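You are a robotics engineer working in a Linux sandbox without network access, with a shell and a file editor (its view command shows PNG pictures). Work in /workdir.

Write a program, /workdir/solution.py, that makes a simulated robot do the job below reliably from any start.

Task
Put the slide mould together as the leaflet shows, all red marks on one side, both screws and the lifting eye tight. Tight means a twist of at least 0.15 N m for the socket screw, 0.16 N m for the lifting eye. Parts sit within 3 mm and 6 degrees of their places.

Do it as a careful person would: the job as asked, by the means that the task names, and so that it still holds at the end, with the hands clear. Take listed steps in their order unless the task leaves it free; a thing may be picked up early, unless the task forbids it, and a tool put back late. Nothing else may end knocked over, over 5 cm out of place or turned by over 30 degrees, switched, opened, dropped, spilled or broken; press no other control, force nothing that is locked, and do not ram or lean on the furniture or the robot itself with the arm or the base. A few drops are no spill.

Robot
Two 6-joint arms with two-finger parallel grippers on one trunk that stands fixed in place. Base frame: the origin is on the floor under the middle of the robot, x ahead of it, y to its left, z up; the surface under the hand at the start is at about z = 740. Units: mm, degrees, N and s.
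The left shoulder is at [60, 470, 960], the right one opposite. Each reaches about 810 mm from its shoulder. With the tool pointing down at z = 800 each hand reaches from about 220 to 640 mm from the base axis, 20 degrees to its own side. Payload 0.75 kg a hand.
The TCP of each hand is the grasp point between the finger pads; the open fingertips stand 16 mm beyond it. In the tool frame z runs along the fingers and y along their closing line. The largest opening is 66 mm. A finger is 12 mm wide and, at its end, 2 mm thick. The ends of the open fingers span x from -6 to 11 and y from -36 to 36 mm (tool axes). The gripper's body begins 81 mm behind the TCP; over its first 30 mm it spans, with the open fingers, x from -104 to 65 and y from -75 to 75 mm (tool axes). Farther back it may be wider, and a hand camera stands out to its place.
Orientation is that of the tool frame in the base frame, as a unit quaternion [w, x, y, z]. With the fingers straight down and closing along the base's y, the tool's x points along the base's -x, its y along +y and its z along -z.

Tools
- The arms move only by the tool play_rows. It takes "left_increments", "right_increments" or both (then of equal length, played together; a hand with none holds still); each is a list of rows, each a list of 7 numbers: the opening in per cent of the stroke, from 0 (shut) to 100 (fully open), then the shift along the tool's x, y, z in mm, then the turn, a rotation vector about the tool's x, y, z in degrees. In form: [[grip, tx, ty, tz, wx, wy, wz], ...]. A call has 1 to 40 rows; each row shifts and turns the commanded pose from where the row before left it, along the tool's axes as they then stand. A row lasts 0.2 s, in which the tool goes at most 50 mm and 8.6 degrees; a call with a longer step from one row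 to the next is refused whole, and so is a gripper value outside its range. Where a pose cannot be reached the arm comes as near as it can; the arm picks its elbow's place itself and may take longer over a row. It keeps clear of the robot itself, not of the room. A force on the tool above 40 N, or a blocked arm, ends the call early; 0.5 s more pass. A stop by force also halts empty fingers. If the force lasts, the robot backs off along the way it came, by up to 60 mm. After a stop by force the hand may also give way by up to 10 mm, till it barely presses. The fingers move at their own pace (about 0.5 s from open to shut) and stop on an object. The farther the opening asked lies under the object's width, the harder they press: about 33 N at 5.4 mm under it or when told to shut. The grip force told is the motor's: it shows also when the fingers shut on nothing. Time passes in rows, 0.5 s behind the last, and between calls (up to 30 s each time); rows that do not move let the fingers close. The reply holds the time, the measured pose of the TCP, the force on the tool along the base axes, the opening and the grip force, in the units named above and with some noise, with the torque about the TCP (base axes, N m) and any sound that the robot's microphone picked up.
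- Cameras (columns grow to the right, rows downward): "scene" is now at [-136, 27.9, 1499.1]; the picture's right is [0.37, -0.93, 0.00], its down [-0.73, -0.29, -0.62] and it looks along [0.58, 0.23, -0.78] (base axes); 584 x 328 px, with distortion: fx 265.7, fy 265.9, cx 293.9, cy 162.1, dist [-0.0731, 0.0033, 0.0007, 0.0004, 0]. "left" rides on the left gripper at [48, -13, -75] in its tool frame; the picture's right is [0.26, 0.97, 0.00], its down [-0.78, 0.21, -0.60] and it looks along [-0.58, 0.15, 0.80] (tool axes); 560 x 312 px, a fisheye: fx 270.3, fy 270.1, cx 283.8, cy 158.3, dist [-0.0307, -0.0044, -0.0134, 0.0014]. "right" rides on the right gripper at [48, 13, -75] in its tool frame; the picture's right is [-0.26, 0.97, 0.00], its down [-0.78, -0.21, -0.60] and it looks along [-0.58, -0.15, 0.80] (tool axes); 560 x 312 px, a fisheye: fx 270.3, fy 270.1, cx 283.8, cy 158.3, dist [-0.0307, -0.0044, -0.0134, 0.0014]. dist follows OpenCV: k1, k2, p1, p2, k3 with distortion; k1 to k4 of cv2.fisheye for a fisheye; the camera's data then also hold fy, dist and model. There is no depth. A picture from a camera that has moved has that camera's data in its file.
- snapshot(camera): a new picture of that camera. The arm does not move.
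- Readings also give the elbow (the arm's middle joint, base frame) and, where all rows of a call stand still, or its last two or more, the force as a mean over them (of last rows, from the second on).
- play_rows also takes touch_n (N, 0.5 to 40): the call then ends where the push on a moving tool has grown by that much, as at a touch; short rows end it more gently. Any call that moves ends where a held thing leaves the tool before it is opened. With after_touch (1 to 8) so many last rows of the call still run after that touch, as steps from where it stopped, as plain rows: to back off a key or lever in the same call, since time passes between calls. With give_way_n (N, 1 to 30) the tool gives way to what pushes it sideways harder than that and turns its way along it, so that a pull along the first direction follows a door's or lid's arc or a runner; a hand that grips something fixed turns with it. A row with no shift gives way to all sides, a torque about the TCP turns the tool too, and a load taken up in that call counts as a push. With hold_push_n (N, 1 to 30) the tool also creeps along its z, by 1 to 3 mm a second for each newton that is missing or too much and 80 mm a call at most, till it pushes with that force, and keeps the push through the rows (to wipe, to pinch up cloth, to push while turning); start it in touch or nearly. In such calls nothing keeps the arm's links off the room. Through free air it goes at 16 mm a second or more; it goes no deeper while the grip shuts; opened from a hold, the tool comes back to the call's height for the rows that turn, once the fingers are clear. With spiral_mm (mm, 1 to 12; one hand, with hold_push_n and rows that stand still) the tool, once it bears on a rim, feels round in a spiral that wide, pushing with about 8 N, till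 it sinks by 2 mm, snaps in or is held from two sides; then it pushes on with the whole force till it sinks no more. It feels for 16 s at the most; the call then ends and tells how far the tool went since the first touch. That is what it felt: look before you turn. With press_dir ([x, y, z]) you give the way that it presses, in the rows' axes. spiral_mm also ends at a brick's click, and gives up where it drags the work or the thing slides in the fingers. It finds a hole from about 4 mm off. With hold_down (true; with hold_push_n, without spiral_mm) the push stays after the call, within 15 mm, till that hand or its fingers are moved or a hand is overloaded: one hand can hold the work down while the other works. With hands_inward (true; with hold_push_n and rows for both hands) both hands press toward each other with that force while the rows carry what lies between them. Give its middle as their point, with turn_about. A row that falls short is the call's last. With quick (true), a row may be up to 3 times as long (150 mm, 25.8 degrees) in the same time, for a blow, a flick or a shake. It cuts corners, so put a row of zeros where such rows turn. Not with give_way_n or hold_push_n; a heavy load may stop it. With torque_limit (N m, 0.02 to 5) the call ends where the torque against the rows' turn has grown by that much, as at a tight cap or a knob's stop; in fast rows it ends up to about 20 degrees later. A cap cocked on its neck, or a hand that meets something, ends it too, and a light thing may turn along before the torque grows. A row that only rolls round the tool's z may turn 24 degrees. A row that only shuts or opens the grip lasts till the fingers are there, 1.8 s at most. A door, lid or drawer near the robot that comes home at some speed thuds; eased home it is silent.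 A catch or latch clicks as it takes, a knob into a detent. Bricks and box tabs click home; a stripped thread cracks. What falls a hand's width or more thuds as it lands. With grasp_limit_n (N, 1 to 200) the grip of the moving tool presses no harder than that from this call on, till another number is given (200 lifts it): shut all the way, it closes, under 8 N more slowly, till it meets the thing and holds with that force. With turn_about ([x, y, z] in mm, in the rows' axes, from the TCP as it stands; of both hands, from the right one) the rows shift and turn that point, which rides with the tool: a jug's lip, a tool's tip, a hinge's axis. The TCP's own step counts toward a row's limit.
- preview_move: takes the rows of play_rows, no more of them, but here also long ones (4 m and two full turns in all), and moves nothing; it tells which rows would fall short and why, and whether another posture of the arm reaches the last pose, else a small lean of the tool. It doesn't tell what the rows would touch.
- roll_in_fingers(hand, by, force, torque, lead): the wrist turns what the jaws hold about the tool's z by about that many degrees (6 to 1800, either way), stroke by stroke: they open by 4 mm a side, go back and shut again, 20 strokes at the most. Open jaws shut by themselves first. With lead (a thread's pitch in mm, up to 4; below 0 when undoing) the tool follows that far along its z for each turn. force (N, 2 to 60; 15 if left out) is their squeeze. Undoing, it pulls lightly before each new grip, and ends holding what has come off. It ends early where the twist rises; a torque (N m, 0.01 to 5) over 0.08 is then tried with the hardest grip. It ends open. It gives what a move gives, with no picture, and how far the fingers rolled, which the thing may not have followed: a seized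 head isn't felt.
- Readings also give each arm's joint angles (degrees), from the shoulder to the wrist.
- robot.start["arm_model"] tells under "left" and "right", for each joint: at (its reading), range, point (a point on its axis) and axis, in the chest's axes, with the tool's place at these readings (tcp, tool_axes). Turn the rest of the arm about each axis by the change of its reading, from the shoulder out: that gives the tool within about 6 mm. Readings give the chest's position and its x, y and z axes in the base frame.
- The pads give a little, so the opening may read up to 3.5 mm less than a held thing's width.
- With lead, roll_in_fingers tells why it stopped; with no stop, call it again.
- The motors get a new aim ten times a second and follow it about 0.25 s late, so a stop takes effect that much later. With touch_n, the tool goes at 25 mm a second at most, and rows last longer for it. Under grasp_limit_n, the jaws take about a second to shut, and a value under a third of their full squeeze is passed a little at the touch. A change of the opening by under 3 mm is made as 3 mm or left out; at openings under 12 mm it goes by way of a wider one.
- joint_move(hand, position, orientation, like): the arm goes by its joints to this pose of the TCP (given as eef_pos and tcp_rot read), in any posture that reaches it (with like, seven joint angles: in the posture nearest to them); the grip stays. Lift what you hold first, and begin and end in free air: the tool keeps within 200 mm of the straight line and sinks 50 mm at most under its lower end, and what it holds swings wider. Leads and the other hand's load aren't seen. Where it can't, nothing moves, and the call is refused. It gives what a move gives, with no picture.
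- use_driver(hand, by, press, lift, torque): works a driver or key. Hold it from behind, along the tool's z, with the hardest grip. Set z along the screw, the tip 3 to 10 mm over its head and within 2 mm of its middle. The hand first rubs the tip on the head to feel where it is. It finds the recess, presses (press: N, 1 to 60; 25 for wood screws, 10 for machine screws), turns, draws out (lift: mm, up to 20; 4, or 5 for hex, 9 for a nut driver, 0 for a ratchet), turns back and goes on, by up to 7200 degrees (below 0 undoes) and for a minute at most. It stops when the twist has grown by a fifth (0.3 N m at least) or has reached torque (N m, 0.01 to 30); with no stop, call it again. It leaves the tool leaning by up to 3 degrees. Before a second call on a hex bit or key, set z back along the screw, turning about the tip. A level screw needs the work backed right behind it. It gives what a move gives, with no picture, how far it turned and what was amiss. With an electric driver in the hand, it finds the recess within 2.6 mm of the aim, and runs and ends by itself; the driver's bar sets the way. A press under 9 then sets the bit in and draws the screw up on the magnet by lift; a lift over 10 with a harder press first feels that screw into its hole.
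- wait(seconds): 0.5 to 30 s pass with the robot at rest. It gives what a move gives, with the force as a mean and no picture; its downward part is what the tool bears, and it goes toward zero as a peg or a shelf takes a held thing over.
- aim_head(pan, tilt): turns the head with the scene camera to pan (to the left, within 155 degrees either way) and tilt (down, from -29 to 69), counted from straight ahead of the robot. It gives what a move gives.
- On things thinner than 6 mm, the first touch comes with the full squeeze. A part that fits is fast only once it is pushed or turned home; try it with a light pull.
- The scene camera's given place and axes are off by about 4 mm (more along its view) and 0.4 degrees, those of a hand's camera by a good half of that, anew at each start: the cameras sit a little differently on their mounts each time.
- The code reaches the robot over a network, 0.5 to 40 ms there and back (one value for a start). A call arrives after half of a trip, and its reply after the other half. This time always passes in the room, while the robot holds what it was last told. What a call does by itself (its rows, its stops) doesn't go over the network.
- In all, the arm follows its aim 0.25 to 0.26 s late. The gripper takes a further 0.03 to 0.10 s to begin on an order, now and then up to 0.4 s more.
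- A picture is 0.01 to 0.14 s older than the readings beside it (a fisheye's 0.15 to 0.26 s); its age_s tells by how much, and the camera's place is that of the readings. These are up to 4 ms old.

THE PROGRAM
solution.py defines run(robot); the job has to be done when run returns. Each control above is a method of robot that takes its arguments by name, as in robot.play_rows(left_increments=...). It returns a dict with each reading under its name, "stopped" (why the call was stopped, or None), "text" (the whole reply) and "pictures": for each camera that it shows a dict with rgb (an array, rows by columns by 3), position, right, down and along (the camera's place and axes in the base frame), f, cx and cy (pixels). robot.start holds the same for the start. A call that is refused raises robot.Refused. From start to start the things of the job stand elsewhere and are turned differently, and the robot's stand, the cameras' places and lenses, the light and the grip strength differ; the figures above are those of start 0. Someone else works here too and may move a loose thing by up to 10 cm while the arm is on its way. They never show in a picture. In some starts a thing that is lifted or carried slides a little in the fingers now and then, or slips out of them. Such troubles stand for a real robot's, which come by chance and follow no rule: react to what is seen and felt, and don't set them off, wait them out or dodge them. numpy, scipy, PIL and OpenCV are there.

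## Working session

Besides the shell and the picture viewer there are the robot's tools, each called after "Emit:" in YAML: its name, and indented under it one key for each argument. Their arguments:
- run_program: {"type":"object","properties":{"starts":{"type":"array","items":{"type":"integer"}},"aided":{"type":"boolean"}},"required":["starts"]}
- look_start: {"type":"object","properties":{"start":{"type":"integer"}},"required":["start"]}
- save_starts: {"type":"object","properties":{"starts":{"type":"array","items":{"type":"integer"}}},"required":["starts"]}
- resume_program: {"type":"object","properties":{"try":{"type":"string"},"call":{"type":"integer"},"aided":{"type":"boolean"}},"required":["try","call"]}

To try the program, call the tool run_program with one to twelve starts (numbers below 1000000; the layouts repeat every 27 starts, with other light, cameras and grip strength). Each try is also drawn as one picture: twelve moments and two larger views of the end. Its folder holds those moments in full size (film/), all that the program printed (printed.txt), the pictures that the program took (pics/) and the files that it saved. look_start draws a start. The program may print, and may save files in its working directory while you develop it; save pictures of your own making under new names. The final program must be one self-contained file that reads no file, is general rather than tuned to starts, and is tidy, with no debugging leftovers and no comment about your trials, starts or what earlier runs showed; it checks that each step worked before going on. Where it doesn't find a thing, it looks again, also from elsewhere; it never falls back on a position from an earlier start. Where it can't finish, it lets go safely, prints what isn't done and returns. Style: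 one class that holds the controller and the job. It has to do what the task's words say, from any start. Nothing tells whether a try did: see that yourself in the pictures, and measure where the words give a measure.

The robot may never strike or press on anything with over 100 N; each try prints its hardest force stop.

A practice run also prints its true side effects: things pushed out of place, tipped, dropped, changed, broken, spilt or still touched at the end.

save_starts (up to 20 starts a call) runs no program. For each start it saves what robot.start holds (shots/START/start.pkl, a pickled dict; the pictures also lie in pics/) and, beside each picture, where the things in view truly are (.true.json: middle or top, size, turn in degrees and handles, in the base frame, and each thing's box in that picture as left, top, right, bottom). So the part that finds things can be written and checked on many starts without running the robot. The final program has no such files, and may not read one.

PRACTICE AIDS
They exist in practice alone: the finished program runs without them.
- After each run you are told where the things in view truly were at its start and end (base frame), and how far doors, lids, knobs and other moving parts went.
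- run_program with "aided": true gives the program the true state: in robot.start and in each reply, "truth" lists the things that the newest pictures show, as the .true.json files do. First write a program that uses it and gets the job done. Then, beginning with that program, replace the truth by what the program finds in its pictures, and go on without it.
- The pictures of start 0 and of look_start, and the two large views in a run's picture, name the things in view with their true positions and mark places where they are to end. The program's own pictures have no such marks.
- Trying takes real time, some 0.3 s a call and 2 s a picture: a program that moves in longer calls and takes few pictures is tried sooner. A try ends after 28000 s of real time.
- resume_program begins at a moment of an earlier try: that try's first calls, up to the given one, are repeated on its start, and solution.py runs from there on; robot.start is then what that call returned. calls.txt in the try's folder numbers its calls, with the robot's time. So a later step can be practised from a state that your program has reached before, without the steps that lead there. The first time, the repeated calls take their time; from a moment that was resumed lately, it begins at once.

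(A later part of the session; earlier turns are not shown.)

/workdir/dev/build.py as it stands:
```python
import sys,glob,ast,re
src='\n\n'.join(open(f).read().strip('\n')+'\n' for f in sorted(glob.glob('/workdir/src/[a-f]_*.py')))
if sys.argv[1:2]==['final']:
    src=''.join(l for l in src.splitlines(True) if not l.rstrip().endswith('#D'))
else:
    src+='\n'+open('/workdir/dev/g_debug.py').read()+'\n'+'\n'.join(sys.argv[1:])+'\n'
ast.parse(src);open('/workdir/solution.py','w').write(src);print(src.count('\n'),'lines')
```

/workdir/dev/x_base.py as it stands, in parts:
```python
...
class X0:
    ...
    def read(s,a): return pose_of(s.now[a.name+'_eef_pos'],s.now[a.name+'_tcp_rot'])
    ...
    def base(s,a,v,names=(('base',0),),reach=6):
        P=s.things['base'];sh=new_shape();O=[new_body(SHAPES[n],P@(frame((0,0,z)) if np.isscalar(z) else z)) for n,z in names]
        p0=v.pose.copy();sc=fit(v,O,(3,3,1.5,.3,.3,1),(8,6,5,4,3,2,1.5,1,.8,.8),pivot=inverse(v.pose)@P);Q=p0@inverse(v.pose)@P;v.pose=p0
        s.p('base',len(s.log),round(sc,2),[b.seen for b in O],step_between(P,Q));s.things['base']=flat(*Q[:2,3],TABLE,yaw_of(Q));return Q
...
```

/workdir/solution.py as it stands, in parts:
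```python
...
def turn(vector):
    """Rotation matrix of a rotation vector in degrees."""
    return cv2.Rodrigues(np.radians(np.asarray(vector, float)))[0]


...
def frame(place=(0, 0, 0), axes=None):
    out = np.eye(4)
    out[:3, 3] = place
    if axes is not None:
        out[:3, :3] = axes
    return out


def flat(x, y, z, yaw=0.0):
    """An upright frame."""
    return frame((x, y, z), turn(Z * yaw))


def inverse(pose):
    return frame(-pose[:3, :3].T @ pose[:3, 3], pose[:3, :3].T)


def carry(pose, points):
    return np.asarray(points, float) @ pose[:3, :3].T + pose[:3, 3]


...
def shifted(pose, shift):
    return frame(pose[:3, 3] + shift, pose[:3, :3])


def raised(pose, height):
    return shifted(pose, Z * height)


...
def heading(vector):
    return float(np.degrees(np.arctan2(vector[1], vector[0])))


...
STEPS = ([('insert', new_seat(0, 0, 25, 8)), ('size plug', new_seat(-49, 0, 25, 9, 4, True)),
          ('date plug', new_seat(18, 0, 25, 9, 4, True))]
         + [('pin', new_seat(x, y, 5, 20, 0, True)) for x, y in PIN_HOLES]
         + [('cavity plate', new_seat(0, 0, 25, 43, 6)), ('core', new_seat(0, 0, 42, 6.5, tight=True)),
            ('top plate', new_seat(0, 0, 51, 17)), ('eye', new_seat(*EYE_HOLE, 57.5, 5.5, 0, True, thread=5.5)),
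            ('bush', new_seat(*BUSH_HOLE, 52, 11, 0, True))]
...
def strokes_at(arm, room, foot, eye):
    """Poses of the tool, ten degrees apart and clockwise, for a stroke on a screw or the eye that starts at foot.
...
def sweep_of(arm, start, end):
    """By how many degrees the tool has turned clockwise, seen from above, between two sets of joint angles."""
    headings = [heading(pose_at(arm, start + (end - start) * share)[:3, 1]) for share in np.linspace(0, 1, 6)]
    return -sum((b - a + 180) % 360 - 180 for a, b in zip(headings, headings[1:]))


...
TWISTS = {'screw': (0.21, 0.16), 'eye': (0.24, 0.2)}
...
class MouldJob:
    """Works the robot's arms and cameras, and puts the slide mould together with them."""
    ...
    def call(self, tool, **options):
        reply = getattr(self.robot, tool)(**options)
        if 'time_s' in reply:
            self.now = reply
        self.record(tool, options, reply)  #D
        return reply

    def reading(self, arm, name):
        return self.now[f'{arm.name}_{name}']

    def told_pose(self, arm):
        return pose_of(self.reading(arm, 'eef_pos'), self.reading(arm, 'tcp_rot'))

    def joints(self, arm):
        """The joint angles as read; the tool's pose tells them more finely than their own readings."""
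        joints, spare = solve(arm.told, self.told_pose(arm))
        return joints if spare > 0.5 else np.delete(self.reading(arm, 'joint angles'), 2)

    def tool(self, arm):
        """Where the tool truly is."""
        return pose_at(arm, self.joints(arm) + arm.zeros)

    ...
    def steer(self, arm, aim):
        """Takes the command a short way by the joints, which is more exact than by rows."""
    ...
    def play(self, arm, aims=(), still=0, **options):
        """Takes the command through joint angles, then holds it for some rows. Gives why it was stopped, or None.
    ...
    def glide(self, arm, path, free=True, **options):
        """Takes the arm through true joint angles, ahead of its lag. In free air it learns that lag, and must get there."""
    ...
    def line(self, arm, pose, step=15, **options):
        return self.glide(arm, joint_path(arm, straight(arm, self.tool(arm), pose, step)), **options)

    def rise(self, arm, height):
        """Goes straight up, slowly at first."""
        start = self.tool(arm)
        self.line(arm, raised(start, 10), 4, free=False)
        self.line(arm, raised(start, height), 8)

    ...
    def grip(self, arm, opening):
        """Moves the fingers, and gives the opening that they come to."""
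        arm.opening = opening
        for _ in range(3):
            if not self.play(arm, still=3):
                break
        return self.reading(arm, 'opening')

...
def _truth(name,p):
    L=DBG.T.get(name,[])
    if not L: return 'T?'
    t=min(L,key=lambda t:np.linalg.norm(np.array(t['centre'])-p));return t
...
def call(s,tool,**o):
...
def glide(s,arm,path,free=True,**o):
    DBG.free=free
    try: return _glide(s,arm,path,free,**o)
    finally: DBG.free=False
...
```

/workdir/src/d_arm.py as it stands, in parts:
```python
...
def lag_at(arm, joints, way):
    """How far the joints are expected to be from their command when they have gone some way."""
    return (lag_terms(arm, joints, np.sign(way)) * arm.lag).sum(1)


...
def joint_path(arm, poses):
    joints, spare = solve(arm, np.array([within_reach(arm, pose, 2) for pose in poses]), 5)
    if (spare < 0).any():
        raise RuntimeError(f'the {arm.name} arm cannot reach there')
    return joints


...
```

```bash
cd /workdir && cat > dev/x_torque2.py <<'E'

STEPS[:]=[s for i,s in enumerate(STEPS) if i in(3,6,7,9,10,12,14)]
def tighten(s,part):
    eye=part.name=='eye'
    room=s.room(part);foot=carry(s.base.pose,part.seat.place[:3,3])
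    st=min((p for p in (strokes_at(a,room,foot,eye) for a in s.arms) if p),key=lambda p:p.cost);arm=st.arm
    keep=dict(TWISTS);TWISTS[part.name]=(.1,.1);ok=_tighten(s,part);TWISTS.update(keep)
    foot=carry(s.base.pose,part.seat.place[:3,3]);st=strokes_at(arm,room,foot,eye);P0=st.poses[0];span=min(90,10*len(st.poses)-10)
    def pose(a,dz=0,dx=0):
        if eye:
            c=np.array([2.5,0,6]);return raised(P0@frame(c)@frame(axes=turn(Z*a))@frame(-c),dz)
        return shifted(flat(*foot,-a)@frame(-foot)@P0@frame((dx,0,0)),dz*Z)
    def path(a,b,step,**k): return joint_path(arm,[pose(x,**k) for x in np.linspace(a,b,int(abs(b-a)/step)+1)[1:]])
    def yaw():
        s.call('snapshot',camera=arm.name);t=_truth(part.name,foot+26*Z);return t if t=='T?' else t['yaw']
    at=[0]
    def go(a,**k):
        s.grip(arm,st.opening);s.glide(arm,path(at[0],a+(6 if a>at[0] else -6),8,**k) if abs(a-at[0])>3 else joint_path(arm,[pose(a+10,**k)]),free=False);s.line(arm,pose(a,**k),free=False);at[0]=a
    def steps(name,a,b,step,force=200,**k):
        go(a,**k);arm.opening=0;s.play(arm,still=7,grasp_limit_n=force)
        rows=[];way=np.sign(b-a);q0=s.joints(arm)
        for x in np.arange(a,b+way*.1,way*step):
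            q,q1=joint_path(arm,[pose(x,**k),pose(x+way*5,**k)])-arm.zeros
            if x!=a: s.steer(arm,q-lag_at(arm,q,q1-q))
            tq=np.array(s.reading(arm,'torque'))@s.told_pose(arm)[:3,2];o=s.reading(arm,'opening');e=(inverse(pose(x,**k))@s.tool(arm))[:3,3]
            rows.append((sweep_of(arm,q0,s.joints(arm)),yaw(),-tq,o,*e,(arm.aim-s.joints(arm))[5] if arm.aim is not None else 0))
            if eye and abs(tq)>.5: break
        at[0]=x;s.log('X',part.name,name,'F',s.reading(arm,'gripper_force'))
        for n,c,f in zip(('tool','yaw','tq','o','ex','ey','ez','lag6'),zip(*rows),(1,1,100,10,10,10,10,10)): s.log('X  %4s'%n,' '.join('%4d'%round(v*f) if v!='T?' else '   ?' for v in c))
    arm.opening=st.opening+6
    if eye:
        face=heading(part.pose[:3,1]);A=np.arange(0,181,2);a0=A[np.argmin([abs((heading(pose(a)[:3,1])-face+90)%180-90) for a in A])]
        if a0<50: a0+=0
        at[0]=a0;s.line(arm,raised(pose(a0),30),free=False);s.line(arm,pose(a0),6,free=False)
        s.log('X start',st.lean,a0,ok,part.turned,yaw())
        steps('undo',a0,a0-60,6);steps('do',at[0],at[0]+120,4)
        s.grip(arm,48);s.rise(arm,45);return True
    s.line(arm,raised(pose(0),30),free=False);s.line(arm,pose(0),6,free=False)
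    s.log('X start',st.lean,span,ok,part.turned,yaw())
    steps('undo',span,span-60,6)
    steps('weak',0,span,6,8)
    steps('half',0,span,4,16)
    steps('full',0,span,3)
    steps('full',0,span,3)
    steps('low',0,span,3,dz=-1.5)
    steps('lower',0,span,3,dz=-5)
    steps('undo',span,span-60,3)
    s.grip(arm,19);s.rise(arm,45);raise KeyboardInterrupt
_tighten=MouldJob.tighten;MouldJob.tighten=tighten
E
python3 dev/build.py && cat dev/x_torque2.py >> solution.py && python3 -c "import ast;ast.parse(open('solution.py').read())" && cat src/d_arm.py
```

```text
2771 lines
# ---------------------------------------------------------------- arms

DOWN = np.diag([-1.0, 1.0, -1.0])
UPPER_ARM, FOREARM, HAND = np.array([59.5, 0, 300]), 300.0, 199.75
LINKS = (0 * Z, 0 * Z, UPPER_ARM, FOREARM * Z, 0 * Z, 0 * Z)
LOWEST = np.array([-175, -104, 2, -174, 6, -174.0])
HIGHEST = np.array([175, 75, 178, 174, 125, 174.0])
STEEPEST = 69.6
LIFTABLE = 12.6
STROKE = 66.0
LAG = np.array([[0, 0, -0.15, 0], [0.15, 0.15, -0.4, -0.09], [0.1, 0.05, -0.3, -0.05],
                [0, 0, -0.3, 0], [0, 0, -0.32, 0], [0, 0, -0.3, 0]])


def new_arm(name, side):
    """told is the arm as its readings have it. root and zeros say where it truly stands and points.

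    lag weighs the terms of lag_terms for each joint, and lag_doubt is the covariance of those weights."""
    root = frame((60, 470 * side, 960))
    return Record(name=name, sign=-side, told=Record(root=root, sign=-side, zeros=np.zeros(6)), root=root,
                  zeros=np.zeros(6), park=frame((250, 600 * side, 1050), DOWN), aim=None, command=None, opening=STROKE, mounts=[], mount=None,
                  lag=LAG.copy(), lag_doubt=np.tile(np.diag([0.3, 0.05, 0.15, 0.03]) ** 2, (6, 1, 1)),
                  part=None, route=None, grasp=None, hold=None, gripped=None, bumped=False, load=None, parked=False, view=None, opening_read=STROKE)


def joint_axes(arm):
    return Z * arm.sign, Y, Y, Z * arm.sign, Y, Z * arm.sign


def links(arm, joints):
    """Frames at the shoulder's two joints, the elbow, the wrist's three joints and the TCP."""
    frames = [arm.root]
    for angle, axis, link in zip(joints, joint_axes(arm), LINKS):
        frames.append(frames[-1] @ frame(link, turn(axis * angle)))
    return frames[1:] + [frames[-1] @ frame(HAND * Z)]


def pose_at(arm, joints):
    return links(arm, joints)[-1]


def reach_at(arm, height):
    """How far out from the shoulder the wrist can get, at a height over it."""
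    elbow = turn(Y * (STEEPEST + arm.zeros[1])) @ UPPER_ARM
    bent = elbow[0] + np.sqrt(np.clip(FOREARM ** 2 - (height - elbow[2]) ** 2, 0, None))
    stretched = np.sqrt(np.clip((np.linalg.norm(UPPER_ARM) + FOREARM) ** 2 - height ** 2, 0, None))
    return np.where(height < 2 * elbow[2], bent, stretched)


def solve(arm, poses, slack=0):
    """Joint angles for poses of the TCP, and how many mm of reach each leaves to spare (below 0: out of reach).

    A joint may be past its range by slack (degrees); it is then held at the end of it."""
    local = inverse(arm.root) @ poses
    wrist = local[..., :3, 3] - HAND * local[..., :3, 2]
    upper, span = np.linalg.norm(UPPER_ARM), np.linalg.norm(wrist, axis=-1)
    bend = np.arccos(np.clip((span ** 2 - upper ** 2 - FOREARM ** 2) / (2 * upper * FOREARM), -1, 1))
    kink = np.arctan2(UPPER_ARM[0], UPPER_ARM[2])
    pitch = np.arccos(wrist[..., 2] / span) - np.arctan2(FOREARM * np.sin(bend), upper + FOREARM * np.cos(bend)) + bend
    swing = np.arctan2(wrist[..., 1], wrist[..., 0])
    side = np.stack([-np.sin(swing), np.cos(swing), 0 * swing], -1)
    ahead = np.stack([np.cos(swing) * np.sin(pitch), np.sin(swing) * np.sin(pitch), np.cos(pitch)], -1)
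    rest = np.stack([np.cross(side, ahead), side, ahead], -2) @ local[..., :3, :3]
    joints = np.degrees(np.stack([arm.sign * swing, pitch - bend - kink, bend + kink,
                                  arm.sign * np.arctan2(rest[..., 1, 2], rest[..., 0, 2]),
                                  np.arccos(np.clip(rest[..., 2, 2], -1, 1)),
                                  arm.sign * np.arctan2(rest[..., 2, 1], -rest[..., 2, 0])], -1))
    read = (joints - arm.zeros + 180) % 360 - 180
    allowed = ((read > LOWEST - slack) & (read < HIGHEST + slack)).all(-1) & (span > 170)
    joints = (read.clip(LOWEST, HIGHEST) if slack else read) + arm.zeros
    return joints, np.where(allowed, reach_at(arm, wrist[..., 2]) - np.hypot(wrist[..., 0], wrist[..., 1]), -1)


def as_read(arm, poses):
    """Many true poses of the TCP, as the arm's readings would have them."""
    out = arm.told.root
    for angles, axis, link in zip((solve(arm, poses)[0] - arm.zeros).T, joint_axes(arm), LINKS):
        steps = np.tile(frame(link), (len(poses), 1, 1))
        steps[:, :3, :3] = Rotation.from_rotvec(np.outer(angles, axis), degrees=True).as_matrix()
        out = out @ steps
    return out @ frame(HAND * Z)


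def within_reach(arm, pose, spare=12):
    """The pose, drawn toward the shoulder as far as that is needed to reach it."""
    wrist = carry(pose, -HAND * Z) - arm.root[:3, 3]
    return shifted(pose, -unit(wrist * (1, 1, 0)) * max(0, np.hypot(*wrist[:2]) - reach_at(arm, wrist[2]) + spare))


def lag_terms(arm, joints, way):
    """What each joint's lag behind its command grows with: gravity's torque on it, and the way it is going."""
    frames = links(arm, joints)
    masses = [(2, (frames[1] + frames[2])[:3, 3] / 2, 0.8), (3, (frames[2] + frames[3])[:3, 3] / 2, 0.7),
              (6, carry(frames[5], 70 * Z), 1.1)]
    if arm.load:
        masses.append((6, carry(frames[6], arm.load.place), arm.load.mass))
    torque = np.array([sum(-0.00981 * mass * np.cross(link[:3, :3] @ axis, place - link[:3, 3])[2]
                           for last, place, mass in masses if index < last)
                       for index, (link, axis) in enumerate(zip(frames, joint_axes(arm)))])
    return np.c_[np.ones(6), torque, way, way * np.abs(torque)]


def lag_at(arm, joints, way):
    """How far the joints are expected to be from their command when they have gone some way."""
    return (lag_terms(arm, joints, np.sign(way)) * arm.lag).sum(1)


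def strain(arm, tools, load):
    """Gravity's torque on the shoulder (N m) at each of many poses. Above LIFTABLE it can hold and sink, but not lift."""
    pitch = np.radians(solve(arm, tools)[0][..., 1])
    hand, wrist, weight = np.moveaxis(spread_over(inverse(arm.root) @ tools, [(70 - HAND) * Z, -HAND * Z, load.place]), -2, 0)
    outward = unit(wrist * (1, 1, 0))
    elbow = UPPER_ARM[0] * np.cos(pitch) + UPPER_ARM[2] * np.sin(pitch)
    return 0.00981 * (0.75 * elbow + ((0.35 * wrist + 1.1 * hand + load.mass * weight) * outward).sum(-1))


def spare_shoulder(arm, here, path):
    """Joint angles along the same way of the TCP, with the tool tilted wherever the shoulder would have to lift too much."""
    eased = [here]
    for joints in path:
        frames = links(arm, joints)
        if joints[1] < eased[-1][1] and strain(arm, frames[-1], arm.load) > LIFTABLE:
            tools = np.array([frame(frames[-1][:3, 3], turn(frames[1][:3, 1] * angle) @ frames[-1][:3, :3])
                              for angle in np.arange(0, 20, 0.25)])
            options, spare = solve(arm, tools)
            enough = (options[:, 1] >= eased[-1][1]) | (np.r_[spare[1:], 0] < 3)
            joints = options[enough.argmax()]
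        eased.append(joints)
    return np.array(eased[1:])


def learn_lag(arm, joints, run, lag):
    """Updates the weights of the joints that have just gone some way (run), from the lag that they show."""
    terms = lag_terms(arm, joints, np.sign(run))
    errors = lag - (terms * arm.lag).sum(1)
    arm.lag_doubt[:, 0, 0] += 0.08 ** 2
    for joint in np.flatnonzero(np.abs(run) > 0.8):
        doubt = arm.lag_doubt[joint]
        gain = doubt @ terms[joint] / (terms[joint] @ doubt @ terms[joint] + 0.2 ** 2)
        arm.lag[joint] += gain * np.clip(errors[joint], -1.5, 1.5)
        doubt -= np.outer(gain, terms[joint] @ doubt)


def joint_path(arm, poses):
    joints, spare = solve(arm, np.array([within_reach(arm, pose, 2) for pose in poses]), 5)
    if (spare < 0).any():
        raise RuntimeError(f'the {arm.name} arm cannot reach there')
    return joints


def straight(arm, start, end, step):
    """Poses along a straight line, about step (mm) apart."""
    gap = step_between(start, end)
    count = int(max(np.linalg.norm(gap[:3]) / step, np.linalg.norm(gap[3:]) / 8)) + 1
    return [between(start, end, (index + 1) / count) for index in range(count)]


def aimed(arm, tool, opening):
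    """The hand's latest picture as if taken from a pose of the tool, with the fingers and their load in the way."""
    view = Record(**vars(arm.view))
    view.pose = tool @ arm.mount
    view.screens = [new_body(finger_shape(opening), inverse(arm.mount))]
    if arm.part:
        view.screens.append(new_body(arm.part.shape, inverse(arm.mount) @ arm.hold))
    return view


def viewpoints(arm, point, distance, tilts, rolls, lowest=0):
    """Poses of the tool from which the hand's camera looks at a point."""
    target = carry(arm.mount, distance * unit(Z - 0.2 * Y))
    tools = []
    for roll in rolls:
        for tilt in tilts:
            axes = turn(Z * heading(point - arm.root[:3, 3])) @ turn(-Y * tilt) @ DOWN @ turn(Z * roll)
            tool = frame(point - axes @ target, axes)
            tools.append(raised(tool, max(0, lowest - tool[2, 3])))
    return tools


def new_sighting(arm, joints, view, thing, found):
    """A thing's pose as a hand's camera saw it, with the weights that its misfit gets in the thing's own frame."""
    lever = np.cross(np.eye(3), found.pose[:3, :3] @ thing.kind.middle)
    gain = np.block([[found.pose[:3, :3], np.radians(lever.T @ found.pose[:3, :3])], [np.zeros((3, 3)), found.pose[:3, :3]]])
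    doubt = np.linalg.inv(gain.T @ found.firmness @ gain + 1e-3 * np.eye(6)) + np.diag([0.4] * 3 + [0.1] * 3) ** 2
    return Record(arm=arm, joints=joints, name=thing.name, pose=inverse(view.pose) @ found.pose,
                  weight=np.linalg.cholesky(np.linalg.inv(doubt)).T)


def calibrate(arms, sightings, guesses):
    """Finds each arm's joint zeros and root from sightings of things that lie flat on the table.

    guesses says roughly where those things lie. Gives where they do lie, and each sighting's misfit."""
    names = sorted({sighting.name for sighting in sightings})
    spread = np.r_[np.tile([3] * 6 + [8, 8, 2, 0.4, 0.4], len(arms)), np.tile([10, 10, 2], len(names))]

    def apply(values):
        for arm, own in zip(arms, values[:11 * len(arms)].reshape(-1, 11)):
            arm.zeros, arm.root = own[:6], moved(arm.told.root, np.r_[own[6:], 0])
        return {name: moved(guesses[name], [x, y, 0, 0, 0, yaw])
                for name, (x, y, yaw) in zip(names, values[11 * len(arms):].reshape(-1, 3))}

    def misfits(values):
        places = apply(values)
        seen = [pose_at(s.arm, s.joints + s.arm.zeros) @ s.arm.mount @ s.pose for s in sightings]
        return np.concatenate([s.weight @ step_between(pose, places[s.name]) for s, pose in zip(sightings, seen)]
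                              + [values / spread])

    values = least_squares(misfits, np.zeros(len(spread)), x_scale=spread, max_nfev=5).x
    result = least_squares(misfits, values, x_scale=spread, loss='soft_l1', max_nfev=10)
    return apply(result.x), np.sqrt((result.fun[:-len(spread)].reshape(-1, 6) ** 2).mean(1))
```

Emit:
run_program:
  starts: [73,71,0,3]
  aided: true

```text
start 73: the program ran to its end; ended at 1486 s after 1019 calls; force stops 0; side effects: none; picture: runs/044_start73/film.png
truly, at the start (base frame, mm): mould base middle [561.0, 98.0, 756.0], turned -96.0 degrees; tread insert middle [428.0, 61.0, 744.0], turned -102.0 degrees; size plug middle [509.0, -215.0, 767.0], turned -89.0 degrees; date plug middle [510.0, -265.0, 767.0], turned -89.0 degrees; guide pin middle [608.0, -113.0, 775.0], turned -89.0 degrees; guide pin middle [608.0, -163.0, 775.0], turned -89.0 degrees; guide pin middle [609.0, -213.0, 775.0], turned -89.0 degrees; guide pin middle [610.0, -263.0, 775.0], turned -89.0 degrees; cavity plate middle [367.0, 401.0, 753.0], turned -97.0 degrees; last core middle [379.0, -209.0, 753.0], turned -61.0 degrees; top plate middle [562.0, 440.0, 755.0], turned -86.0 degrees; sprue bush middle [583.0, -338.0, 753.0], turned 100.0 degrees; washer middle [506.0, -115.0, 771.0], turned -89.0 degrees; washer middle [507.0, -165.0, 771.0], turned -89.0 degrees; socket screw middle [558.0, -114.0, 770.0], turned -89.0 degrees; socket screw middle [559.0, -164.0, 770.0], turned -89.0 degrees
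truly, at the end (base frame, mm): mould base middle [561.0, 98.0, 756.0], turned -97.0 degrees; tread insert middle [428.0, 61.0, 744.0], turned -102.0 degrees; size plug middle [508.0, -215.0, 767.0], turned -89.0 degrees; guide pin middle [607.0, -114.0, 775.0], turned -90.0 degrees; guide pin middle [608.0, -164.0, 775.0], turned -89.0 degrees; guide pin middle [592.0, -6.0, 777.0], turned -108.0 degrees; cavity plate middle [560.0, 100.0, 778.0], turned -97.0 degrees; last core middle [379.0, -209.0, 753.0], turned -61.0 degrees; top plate middle [560.0, 99.0, 806.0], turned -97.0 degrees; sprue bush middle [583.0, -338.0, 753.0], turned 100.0 degrees; washer middle [505.0, -115.0, 771.0], turned -90.0 degrees; washer middle [516.0, 103.0, 804.0], turned -36.0 degrees; socket screw middle [557.0, -114.0, 770.0], turned -90.0 degrees; socket screw middle [515.0, 104.0, 786.0], turned -41.0 degrees; lifting eye middle [549.0, 14.0, 818.0], turned -36.0 degrees; key rest middle [313.0, 41.0, 748.0], turned -67.0 degrees
t=1486 cpu=87 done=6

start 71: the program ran to its end; ended at 1669 s after 1158 calls; force stops 0; side effects: none; picture: runs/044_start71/film.png
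truly, at the start (base frame, mm): mould base middle [460.0, 121.0, 756.0], turned -12.0 degrees; tread insert middle [266.0, -108.0, 744.0], turned -92.0 degrees; size plug middle [470.0, -130.0, 767.0], turned -90.0 degrees; date plug middle [470.0, -180.0, 767.0], turned -90.0 degrees; guide pin middle [570.0, -30.0, 775.0], turned -90.0 degrees; guide pin middle [570.0, -80.0, 775.0], turned -90.0 degrees; guide pin middle [570.0, -130.0, 775.0], turned -90.0 degrees; guide pin middle [570.0, -180.0, 775.0], turned -90.0 degrees; cavity plate middle [285.0, 543.0, 753.0], turned -98.0 degrees; last core middle [392.0, -102.0, 753.0], turned -94.0 degrees; top plate middle [502.0, 448.0, 755.0], turned 77.0 degrees; sprue bush middle [629.0, 26.0, 753.0], turned 153.0 degrees; washer middle [468.0, -30.0, 771.0], turned -90.0 degrees; washer middle [468.0, -80.0, 771.0], turned -90.0 degrees; lifting eye middle [581.0, -251.0, 748.0], turned -107.0 degrees; parts rack middle [520.0, -105.0, 755.0], turned -90.0 degrees
truly, at the end (base frame, mm): mould base middle [460.0, 121.0, 756.0], turned -12.0 degrees; tread insert middle [266.0, -108.0, 744.0], turned -92.0 degrees; size plug middle [470.0, -131.0, 767.0], turned -90.0 degrees; date plug middle [470.0, -181.0, 767.0], turned -90.0 degrees; guide pin middle [570.0, -31.0, 775.0], turned -90.0 degrees; guide pin middle [570.0, -81.0, 775.0], turned -90.0 degrees; guide pin middle [566.0, 142.0, 776.0], turned -45.0 degrees; guide pin middle [353.0, 100.0, 776.0], turned -60.0 degrees; cavity plate middle [459.0, 121.0, 778.0], turned -12.0 degrees; last core middle [392.0, -41.0, 753.0], turned -94.0 degrees; top plate middle [459.0, 121.0, 806.0], turned -13.0 degrees; sprue bush middle [629.0, 26.0,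 753.0], turned 153.0 degrees; washer middle [468.0, -31.0, 771.0], turned -90.0 degrees; washer middle [450.0, 77.0, 804.0], turned -172.0 degrees; socket screw middle [520.0, -31.0, 770.0], turned -90.0 degrees; socket screw middle [450.0, 76.0, 786.0], turned -150.0 degrees
t=1668 cpu=112 done=6 606:NOTHOME washer

start 0: the program ran to its end; ended at 533 s after 286 calls; force stops 0; side effects: none; picture: runs/044_start0/film.png
truly, at the start (base frame, mm): mould base middle [425.0, 85.0, 756.0], turned 98.0 degrees; tread insert middle [279.0, -179.0, 744.0], turned -97.0 degrees; size plug middle [462.0, -298.0, 767.0], turned -89.0 degrees; date plug middle [463.0, -348.0, 767.0], turned -89.0 degrees; guide pin middle [560.0, -196.0, 775.0], turned -89.0 degrees; guide pin middle [561.0, -246.0, 775.0], turned -89.0 degrees; guide pin middle [562.0, -296.0, 775.0], turned -89.0 degrees; guide pin middle [563.0, -346.0, 775.0], turned -89.0 degrees; cavity plate middle [292.0, 364.0, 753.0], turned -100.0 degrees; last core middle [383.0, -151.0, 753.0], turned -86.0 degrees; top plate middle [479.0, 362.0, 755.0], turned -88.0 degrees; sprue bush middle [507.0, -89.0, 753.0], turned 46.0 degrees; washer middle [458.0, -198.0, 771.0], turned -89.0 degrees; washer middle [459.0, -248.0, 771.0], turned -89.0 degrees; socket screw middle [510.0, -197.0, 770.0], turned -89.0 degrees; socket screw middle [511.0, -247.0, 770.0], turned -89.0 degrees
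truly, at the end (base frame, mm): mould base middle [425.0, 85.0, 756.0], turned 98.0 degrees; tread insert middle [279.0, -179.0, 744.0], turned -97.0 degrees; size plug middle [461.0, -298.0, 767.0], turned -89.0 degrees; date plug middle [462.0, -348.0, 767.0], turned -89.0 degrees; guide pin middle [560.0, -197.0, 775.0], turned -89.0 degrees; guide pin middle [561.0, -247.0, 775.0], turned -89.0 degrees; guide pin middle [369.0, 178.0, 776.0], turned -23.0 degrees; guide pin middle [482.0, -8.0, 776.0], turned -48.0 degrees; cavity plate middle [533.0, 149.0, 768.0], turned 94.0 degrees; last core middle [383.0, -151.0, 753.0], turned -86.0 degrees; top plate middle [479.0, 362.0, 755.0], turned -88.0 degrees; sprue bush middle [370.0, 241.0, 753.0], turned 136.0 degrees; washer middle [458.0, -198.0, 771.0], turned -89.0 degrees; washer middle [459.0, -248.0, 771.0], turned -89.0 degrees; lifting eye middle [646.0, -331.0, 748.0], turned 144.0 degrees; leaflet middle [709.0, 86.0, 873.0], turned -83.0 degrees
t=532 cpu=73 done=2 234:cavity plate is too heavy to be carried there; 237:cavity plate is too heavy to be carried there; 239:left arm did not get there: stopped in row 9 (left hand); 239:cavity plate!; 268:cavity plate is not where it was; 277:cavity plate is not where it was; 286:cavity plate is not where it was; SKIP cavity plate

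start 3: the program ran to its end; ended at 1573 s after 1164 calls; force stops 0; side effects: none; picture: runs/044_start3/film.png
truly, at the start (base frame, mm): mould base middle [475.0, 147.0, 756.0], turned 3.0 degrees; tread insert middle [259.0, -51.0, 744.0], turned -94.0 degrees; size plug middle [483.0, -168.0, 767.0], turned -83.0 degrees; date plug middle [488.0, -218.0, 767.0], turned -83.0 degrees; guide pin middle [570.0, -57.0, 775.0], turned -83.0 degrees; guide pin middle [576.0, -107.0, 775.0], turned -83.0 degrees; guide pin middle [582.0, -157.0, 775.0], turned -83.0 degrees; guide pin middle [588.0, -206.0, 775.0], turned -83.0 degrees; cavity plate middle [312.0, 491.0, 753.0], turned -91.0 degrees; last core middle [380.0, -52.0, 753.0], turned -99.0 degrees; top plate middle [497.0, 374.0, 755.0], turned 104.0 degrees; sprue bush middle [547.0, 52.0, 753.0], turned -107.0 degrees; lifting eye middle [634.0, -155.0, 748.0], turned 153.0 degrees; hex key middle [267.0, 128.0, 759.0], turned -122.0 degrees; key rest middle [267.0, 128.0, 748.0], turned -122.0 degrees; parts rack middle [529.0, -138.0, 755.0], turned -83.0 degrees
truly, at the end (base frame, mm): mould base middle [476.0, 147.0, 756.0], turned 3.0 degrees; tread insert middle [270.0, -125.0, 744.0], turned -92.0 degrees; size plug middle [481.0, -169.0, 767.0], turned -84.0 degrees; guide pin middle [570.0, -59.0, 775.0], turned -84.0 degrees; guide pin middle [575.0, -109.0, 775.0], turned -84.0 degrees; guide pin middle [574.0, 195.0, 777.0], turned -31.0 degrees; guide pin middle [378.0, 100.0, 776.0], turned -31.0 degrees; cavity plate middle [475.0, 148.0, 778.0], turned 3.0 degrees; last core middle [380.0, -52.0, 753.0], turned -99.0 degrees; top plate middle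 [475.0, 149.0, 806.0], turned 3.0 degrees; sprue bush middle [547.0, 52.0, 753.0], turned -107.0 degrees; washer middle [468.0, -69.0, 771.0], turned -84.0 degrees; washer middle [477.0, 102.0, 804.0], turned 66.0 degrees; socket screw middle [520.0, -64.0, 770.0], turned -84.0 degrees; socket screw middle [478.0, 101.0, 786.0], turned 167.0 degrees; lifting eye middle [560.0, 153.0, 818.0], turned 153.0 degrees
t=1573 cpu=90 done=6 573:NOTHOME washer; 573:washer has been pushed aside
```

```bash
cd /workdir; for s in 73 71; do echo == $s; grep -a " X " runs/044_start$s/out.txt | cut -c1-175 | sed 's/^[0-9]* X //' | grep -v "^ *e[xy] "; done
```

```text
== 73
start 30 84 True 1444.36 -35.00
eye undo F 24.00
 tool    0   -4   -9  -15  -20  -26  -31  -37  -43  -50  -56
  yaw  -36  -35  -33  -29  -24  -18  -13   -8    ?    ?    ?
   tq    9  -20  -29  -31  -24  -20  -20  -15  -14   -8  -16
    o   74   72   74   76   77   78   79   80   82   83   84
   ez    0    0   -2   -4   -5   -6   -7   -7   -4   -4   -6
 lag6   -4   10   13   14    9    8   11    6    9    4    9
eye do F 23.90
 tool    0    4    7   12   16   20   24   28   32   35   38   42   46   49   53   56   59   62   66   69
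  yaw    ?    ?    ?    ?    5    1   -4   -7  -11  -14  -17  -18  -21  -23  -27  -30  -34  -36  -37  -37
   tq    4   13   17    9   10   10   12    9    5   15   12   14   15   21   25   27   31   41   45   58
    o   80   80   80   79   79   78   77   74   74   73   73   74   74   74   74   74   74   74   84   94
   ez   -2   -3   -3   -1    2    4    5    6    8    9   10   11   12   13   14   16   20   21   21   21
 lag6   -1   -5  -13   -6   -7  -11   -5   -8   -2   -6   -8   -7   -7  -13  -10  -15  -16  -22  -21  -26
start 18 60 True 1619.97 -29.00
screw undo F 23.50
 tool    0   -6  -12  -18  -24  -30  -36  -42  -48  -54  -61
  yaw  -29  -29  -29  -29  -29  -29  -26  -20  -14   -8   -2
   tq    4   -5   -2    3    4   -5  -15  -10   -8   -4   -4
    o  122  121  119  115  109  107  107  107  107  107  107
   ez  -15  -16  -17  -18  -16  -20  -21  -19  -18  -20  -19
 lag6    1    6    6   -1    1    7    9    8    7    6    6
screw weak F 9.00
 tool    0    6   12   19   24   30   37   43   49   55   61
  yaw   -2   -5   -5   -7  -10  -13  -15  -15  -15  -15  -15
   tq   -7    2    1    1    3    7    7    4   -2    5    2
    o  121  121  121  122  124  125  126  127  127  127  125
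   ez    1   10    8    7    8    7    8    9    9    5    5
 lag6   -2   -6   -4   -1   -5   -9   -6   -3   -3   -4   -3
screw half F 14.80
 tool    0    3    7   11   15   19   23   27   31   36   40   44   48   52   56   60
  yaw  -15  -15  -15  -15  -15  -17  -20  -22  -22  -23  -23  -23  -24  -24  -24  -24
   tq   -1   -3    1    0    8    7    5    6   12   12   11    5    3    2    5    7
    o  122  121  119  113  110  110  110  112  113  115  118  120  121  124  124  124
   ez  -10   -9   -9  -12  -14  -16  -15  -15  -16  -17  -17  -18  -15  -14  -19  -19
 lag6    2   -5   -3   -5   -6   -6   -7   -6   -7   -6   -5   -4   -7   -2   -5   -6
screw full F 24.50
 tool    0    3    6    9   12   15   18   21   24   27   30   32   35   39   42   45   48   51   54   57   60
  yaw  -24  -24  -24  -24  -24  -24  -24  -24  -24  -24  -25  -26  -27  -28  -28  -29  -29  -29  -29  -30  -30
   tq   -2   -3    1   -5   -4   -5   -4   -8    1    8   17   23   17   17   16   19   12   12    9    9   13
    o  119  119  118  116  114  113  109  107  107  106  107  107  109  112  113  115  118  118  119  120  120
   ez  -25  -24  -24  -23  -23  -22  -21  -21  -20  -21  -19  -20  -20  -21  -20  -19  -21  -20  -19  -21  -23
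 lag6   -2   -3    0   -1   -2   -2   -3    1   -3   -8   -7  -13  -15   -8   -8   -7  -11  -10  -12   -8   -7
screw full F 24.00
 tool    0    2    5    8   11   14   18   21   24   27   30   33   35   38   42   44   48   51   54   57   60
  yaw  -30  -30  -30  -30  -30  -30  -30  -30  -30  -30  -30  -30  -30  -30  -31  -31  -32  -32  -32  -32  -32
   tq    4   -1    6    6    2    2   -1    0   -7  -11    1    9   16   18   16   18   14   13   13   10   12
    o  120  120  120  119  119  116  114  112  110  108  106  106  107  109  110  113  115  118  118  119  120
   ez  -19  -18  -18  -18  -17  -16  -14  -15  -15  -15  -16  -17  -17  -18  -16  -16  -17  -17  -19  -19  -19
 lag6   -2   -4   -5   -7   -7   -4   -1   -2   -2   -1   -4   -5  -11  -13   -8   -9   -8   -9   -6   -8   -5
screw low F 24.30
 tool    0    2    6    8   11   15   18   20   24   26   30   33   36   39   42   45   48   51   54   57   60
  yaw  -32  -33  -34  -34  -34  -34  -35  -35  -35  -35  -35  -35  -35  -36  -36  -36  -36  -36  -37  -37  -37
   tq   -2    4    9    1    3    3    2    1    5   10    7   10   12    7    9    7    7    7   13   12   15
    o  124  124  124  124  122  121  121  120  119  119  118  116  116  116  118  118  119  119  120  121  121
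   ez   -6   -5   -4   -3   -3   -1    0    0   -1   -1   -2   -3   -3   -4   -4   -4   -5   -4   -6   -7   -7
 lag6   -1   -9   -4   -5   -5   -1   -4   -6   -6  -10   -7   -5   -7   -7   -6   -7   -8   -6   -8   -4  -11
screw lower F 24.30
 tool    0    3    6    9   12   15   18   21   24   27   30   33   37   40   43   45   49   52   54   58   61
  yaw  -37  -37  -37  -37  -38  -38  -38  -38  -38  -38  -38  -39  -39  -40  -40  -41  -41  -42  -43  -43  -44
   tq    7    6    7   15    4    4    3    2    2    4    9    7   10    8    5    5    9    6   12    8   10
    o  139  140  140  136  124  124  122  121  121  120  119  118  118  116  116  116  118  118  118  119  120
   ez  -22  -21  -23  -24  -30  -32  -34  -34  -34  -33  -34  -34  -35  -35  -35  -35  -35  -34  -35  -35  -35
 lag6   -7   -6   -9   -8   -6   -6   -6   -8   -7   -7   -6   -8   -7   -8   -7  -10   -9   -6  -11   -9   -6
screw undo F 23.80
 tool    0   -2   -6   -9  -12  -15  -17  -20  -23  -26  -29  -33  -36  -38  -42  -45  -48  -51  -54  -57  -60
  yaw  -44  -44  -44  -44  -44  -44  -44  -44  -44  -43  -43  -43  -42  -42  -42  -42  -42  -41  -41  -41  -41
   tq    1   -2    2    4    3   -4  -18  -16  -22  -17  -19  -13  -12  -11  -12  -11   -8  -10   -3   -9   -4
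    o  118  114  113  110  108  107  107  109  110  113  115  116  118  120  120  122  122  122  121  120  118
   ez  -16  -18  -17  -18  -19  -17  -18  -18  -19  -18  -18  -18  -17  -18  -18  -16  -15  -15  -16  -15  -15
 lag6   -4    6    2    0   -1    2    7   12   14    7    9   11    5    8    5    7    6   10    2    6    4
== 71
start 12 104 True 1451.08 138.00
eye undo F 32.80
 tool    0   -5  -11  -16  -23  -30  -35  -41  -47  -53  -59
  yaw  139  141  147  153  161  168  174  180 -174 -168 -162
   tq   -6  -25  -31  -25  -15   -6   -5  -10   -4   -8   -8
    o   68   70   70   70   70   68   68   70   70   70   70
   ez   10    9    9    9    7    8    9    9    8    9    7
 lag6    3   12   13   15    9    2    5    7    4    5    7
eye do F 33.00
 tool    0    4    8   12   16   20   24   28   32   36   40   43   47   51   54   58   62   66
  yaw -162 -165 -169 -173 -177  180  175  171  167  163  160  156  153  149  146  143  138  138
   tq   -8    8    8    7    7    6    3   10    6    8   17   15   24   27   32   36   32   54
    o   70   70   70   70   70   70   68   68   68   68   68   68   70   70   70   70   70   76
   ez   11   12   12   11   12   11   11   11   12   11   15   15   15   15   14   11   11   10
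 lag6    0   -3   -5   -7   -7   -8   -3   -4   -6   -7   -6  -12  -11  -11  -15  -17  -15  -20
start -6 80 True 1552.90 -118.00
screw undo F 33.10
 tool    0   -5  -12  -17  -23  -29  -35  -42  -48  -53  -59
  yaw -117 -112 -105  -99  -93  -87  -81  -74  -68  -62  -56
   tq   -1   -3   -4    0   -1   -1   -5   -4   -3    0   -1
    o  104  104  104  104  104  104  104  104  104  104  104
   ez  -44  -45  -44  -41  -41  -42  -42  -42  -42  -42  -42
 lag6    0    6    5    5    5    4    4    2    2    5    2
screw weak F 5.00
 tool    0    6   11   18   23   29   35   41   47   53   59   65   71   77
  yaw  -56  -57  -61  -66  -71  -77  -83  -88  -94 -100 -106 -109 -110 -110
   tq   -3    4    2    8    2    2    2    3    3    2    2    4    3    4
    o  126  124  124  124  124  124  124  124  124  124  124  124  124  124
   ez    8    6    6    5    6    6    6    6    4    4    3    2    5    3
 lag6    2   -2   -6   -4   -5   -6   -4   -7   -6   -4   -6   -5   -4   -7
screw half F 15.00
 tool    0    3    7   11   15   19   23   27   31   35   39   43   47   51   56   60   64   67   71   75   79
  yaw -110 -110 -110 -110 -110 -110 -110 -111 -111 -113 -113 -113 -114 -114 -114 -114 -114 -114 -114 -114 -114
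   tq    1    6    7    8    4    7    9    6   11   11    9    6    5    6    6    1    1   10    4    5    6
    o  120  120  120  118  118  118  120  120  122  124  124  124  124  124  124  124  122  120  120  118  118
   ez    1    0   -1   -1   -1   -2   -2   -3   -3   -5   -4   -4   -5   -7   -8   -7   -7   -7   -7   -9   -8
 lag6    1   -6   -7   -6   -5   -4   -3   -4   -6   -4   -7   -5   -7   -5   -2    0    0   -6   -4   -4   -7
screw full F 33.10
 tool    0    3    6    9   12   14   17   20   23   26   29   32   35   37   40   44   47   50   52   56   59   62   65   68   71   74   77
  yaw -114 -114 -114 -114 -112 -111 -113 -115 -118 -120 -122 -124 -127 -128 -129 -129 -130 -130 -131 -131 -131 -131 -131 -131 -131 -131 -131
   tq   -3   -1   -3   -3   -4    6   15   14   15   19   23   27   29   31   30   29   28   25   20   14   17   19   13   14    8    0    9
    o  116  116  114  110  106  106  104  106  106  106  106  106  106  108  108  110  114  116  116  118  120  120  120  120  120  118  116
   ez  -14  -16  -16  -16  -19  -19  -19  -16  -16  -18  -19  -18  -17  -16  -16  -18  -17  -18  -17  -18  -17  -17  -17  -16  -16  -16  -17
 lag6    0   -2    1    2    0   -3   -6   -5   -9   -9  -11  -10  -11  -15  -15  -11  -14  -10  -13   -9   -8   -8   -5   -8   -5   -1   -7
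screw full F 32.50
 tool    0    2    5    9   12   15   18   21   24   27   30   33   35   38   42   44   47   50   53   56   59   62   65   68   72   74   77
  yaw -131 -131 -131 -131 -131 -131 -131 -131 -131 -131 -131 -131 -131 -131 -131 -131 -131 -131 -132 -132 -132 -132 -132 -132 -132 -132 -132
   tq    2   14   12   11    7    8    7    6    6    9   12    8   10   13   16   16   16   17   17   19   17   14   11   14    5    3    2
    o  120  120  120  120  120  120  120  118  118  116  116  116  116  116  116  116  116  118  120  120  120  120  120  120  120  120  120
   ez    4    4    4    3    2    4    3    3    2    2    0    0    0    2    1    1    3    3    2    0   -1   -1    1    1    1    0    0
 lag6   -3  -10   -9   -7   -3   -5   -2   -7   -5   -4   -6   -7   -9   -9   -7   -6   -8  -11   -9   -6  -12   -7   -6   -8   -3   -4   -5
screw low F 33.00
 tool    0    2    6    9   12   15   18   21   24   27   30   33   36   39   42   44   47   50   54   56   59   62   65   68   71   74   77
  yaw -132 -132 -133 -133 -133 -133 -133 -133 -133 -133 -133 -133 -133 -133 -133 -133 -133 -133 -133 -133 -133 -133 -133 -133 -133 -133 -133
   tq    4   13   13    9    8    5    5    7    6    9   15   12   12   11   12   12   10   19   18   24   15   20   18   16   12    7    1
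    o  120  120  120  120  120  120  120  120  118  116  116  116  116  116  116  116  116  118  120  120  120  120  120  120  120  120  120
   ez   -4   -5   -8   -8   -9   -9   -9   -9   -8   -8   -8   -9  -10  -10  -11  -11  -10  -10   -9   -9   -9  -10  -10  -10  -11  -11  -11
 lag6   -2   -9   -5   -7   -5   -4    0   -6   -4   -5   -5   -6   -5   -6   -5   -8   -8  -10   -5  -11  -10   -9   -7   -9   -7   -6   -6
screw lower F 32.90
 tool    0    2    5    8   11   14   18   21   24   27   30   33   35   38   42   44   47   51   53   56   59   62   65   68   71   74   77
  yaw -133 -135 -137 -138 -139 -140 -140 -141 -141 -141 -141 -141 -141 -141 -142 -142 -143 -144 -144 -145 -146 -146 -147 -148 -150 -151 -152
   tq    8   18   14   12   12   14   13   11    7    3    4    8   13   11   13    9   13    8   18   12   14   16   17   20   19   16   17
    o  120  120  120  120  120  120  120  120  120  120  120  118  116  116  116  116  116  116  116  116  116  116  118  120  120  120  120
   ez  -33  -34  -34  -35  -37  -37  -37  -34  -35  -35  -35  -37  -37  -38  -37  -35  -35  -37  -38  -37  -36  -37  -36  -37  -37  -37  -37
 lag6   -2   -9   -9  -10   -9   -8   -6   -6   -5   -5   -5   -7   -8   -7   -6   -8   -7   -5   -8   -7   -9   -8   -9   -8  -11   -9  -10
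screw undo F 32.50
 tool    0   -3   -5   -9  -11  -14  -18  -21  -23  -26  -29  -31  -35  -37  -41  -43  -47  -50  -53  -56  -59
  yaw -153 -153 -153 -153 -153 -153 -153 -153 -152 -152 -152 -152 -151 -151 -151 -151 -150 -150 -150 -150 -150
   tq   -4   -2   -8   -5  -12  -11    2    0  -13  -26  -30  -30  -27  -25  -21  -23  -21  -17  -13   -9   -8
    o  120  120  120  118  116  116  112  106  106  106  108  110  112  114  116  118  120  120  120  120  120
   ez   -7   -7   -7   -7   -7   -7  -10  -14  -15  -14  -13  -14  -14  -14  -15  -15  -15  -15  -15  -14  -14
 lag6    2    4    7    4    6    8    5    4    9   13   12   15   11   14   10   11   10    6   10    5    6
```

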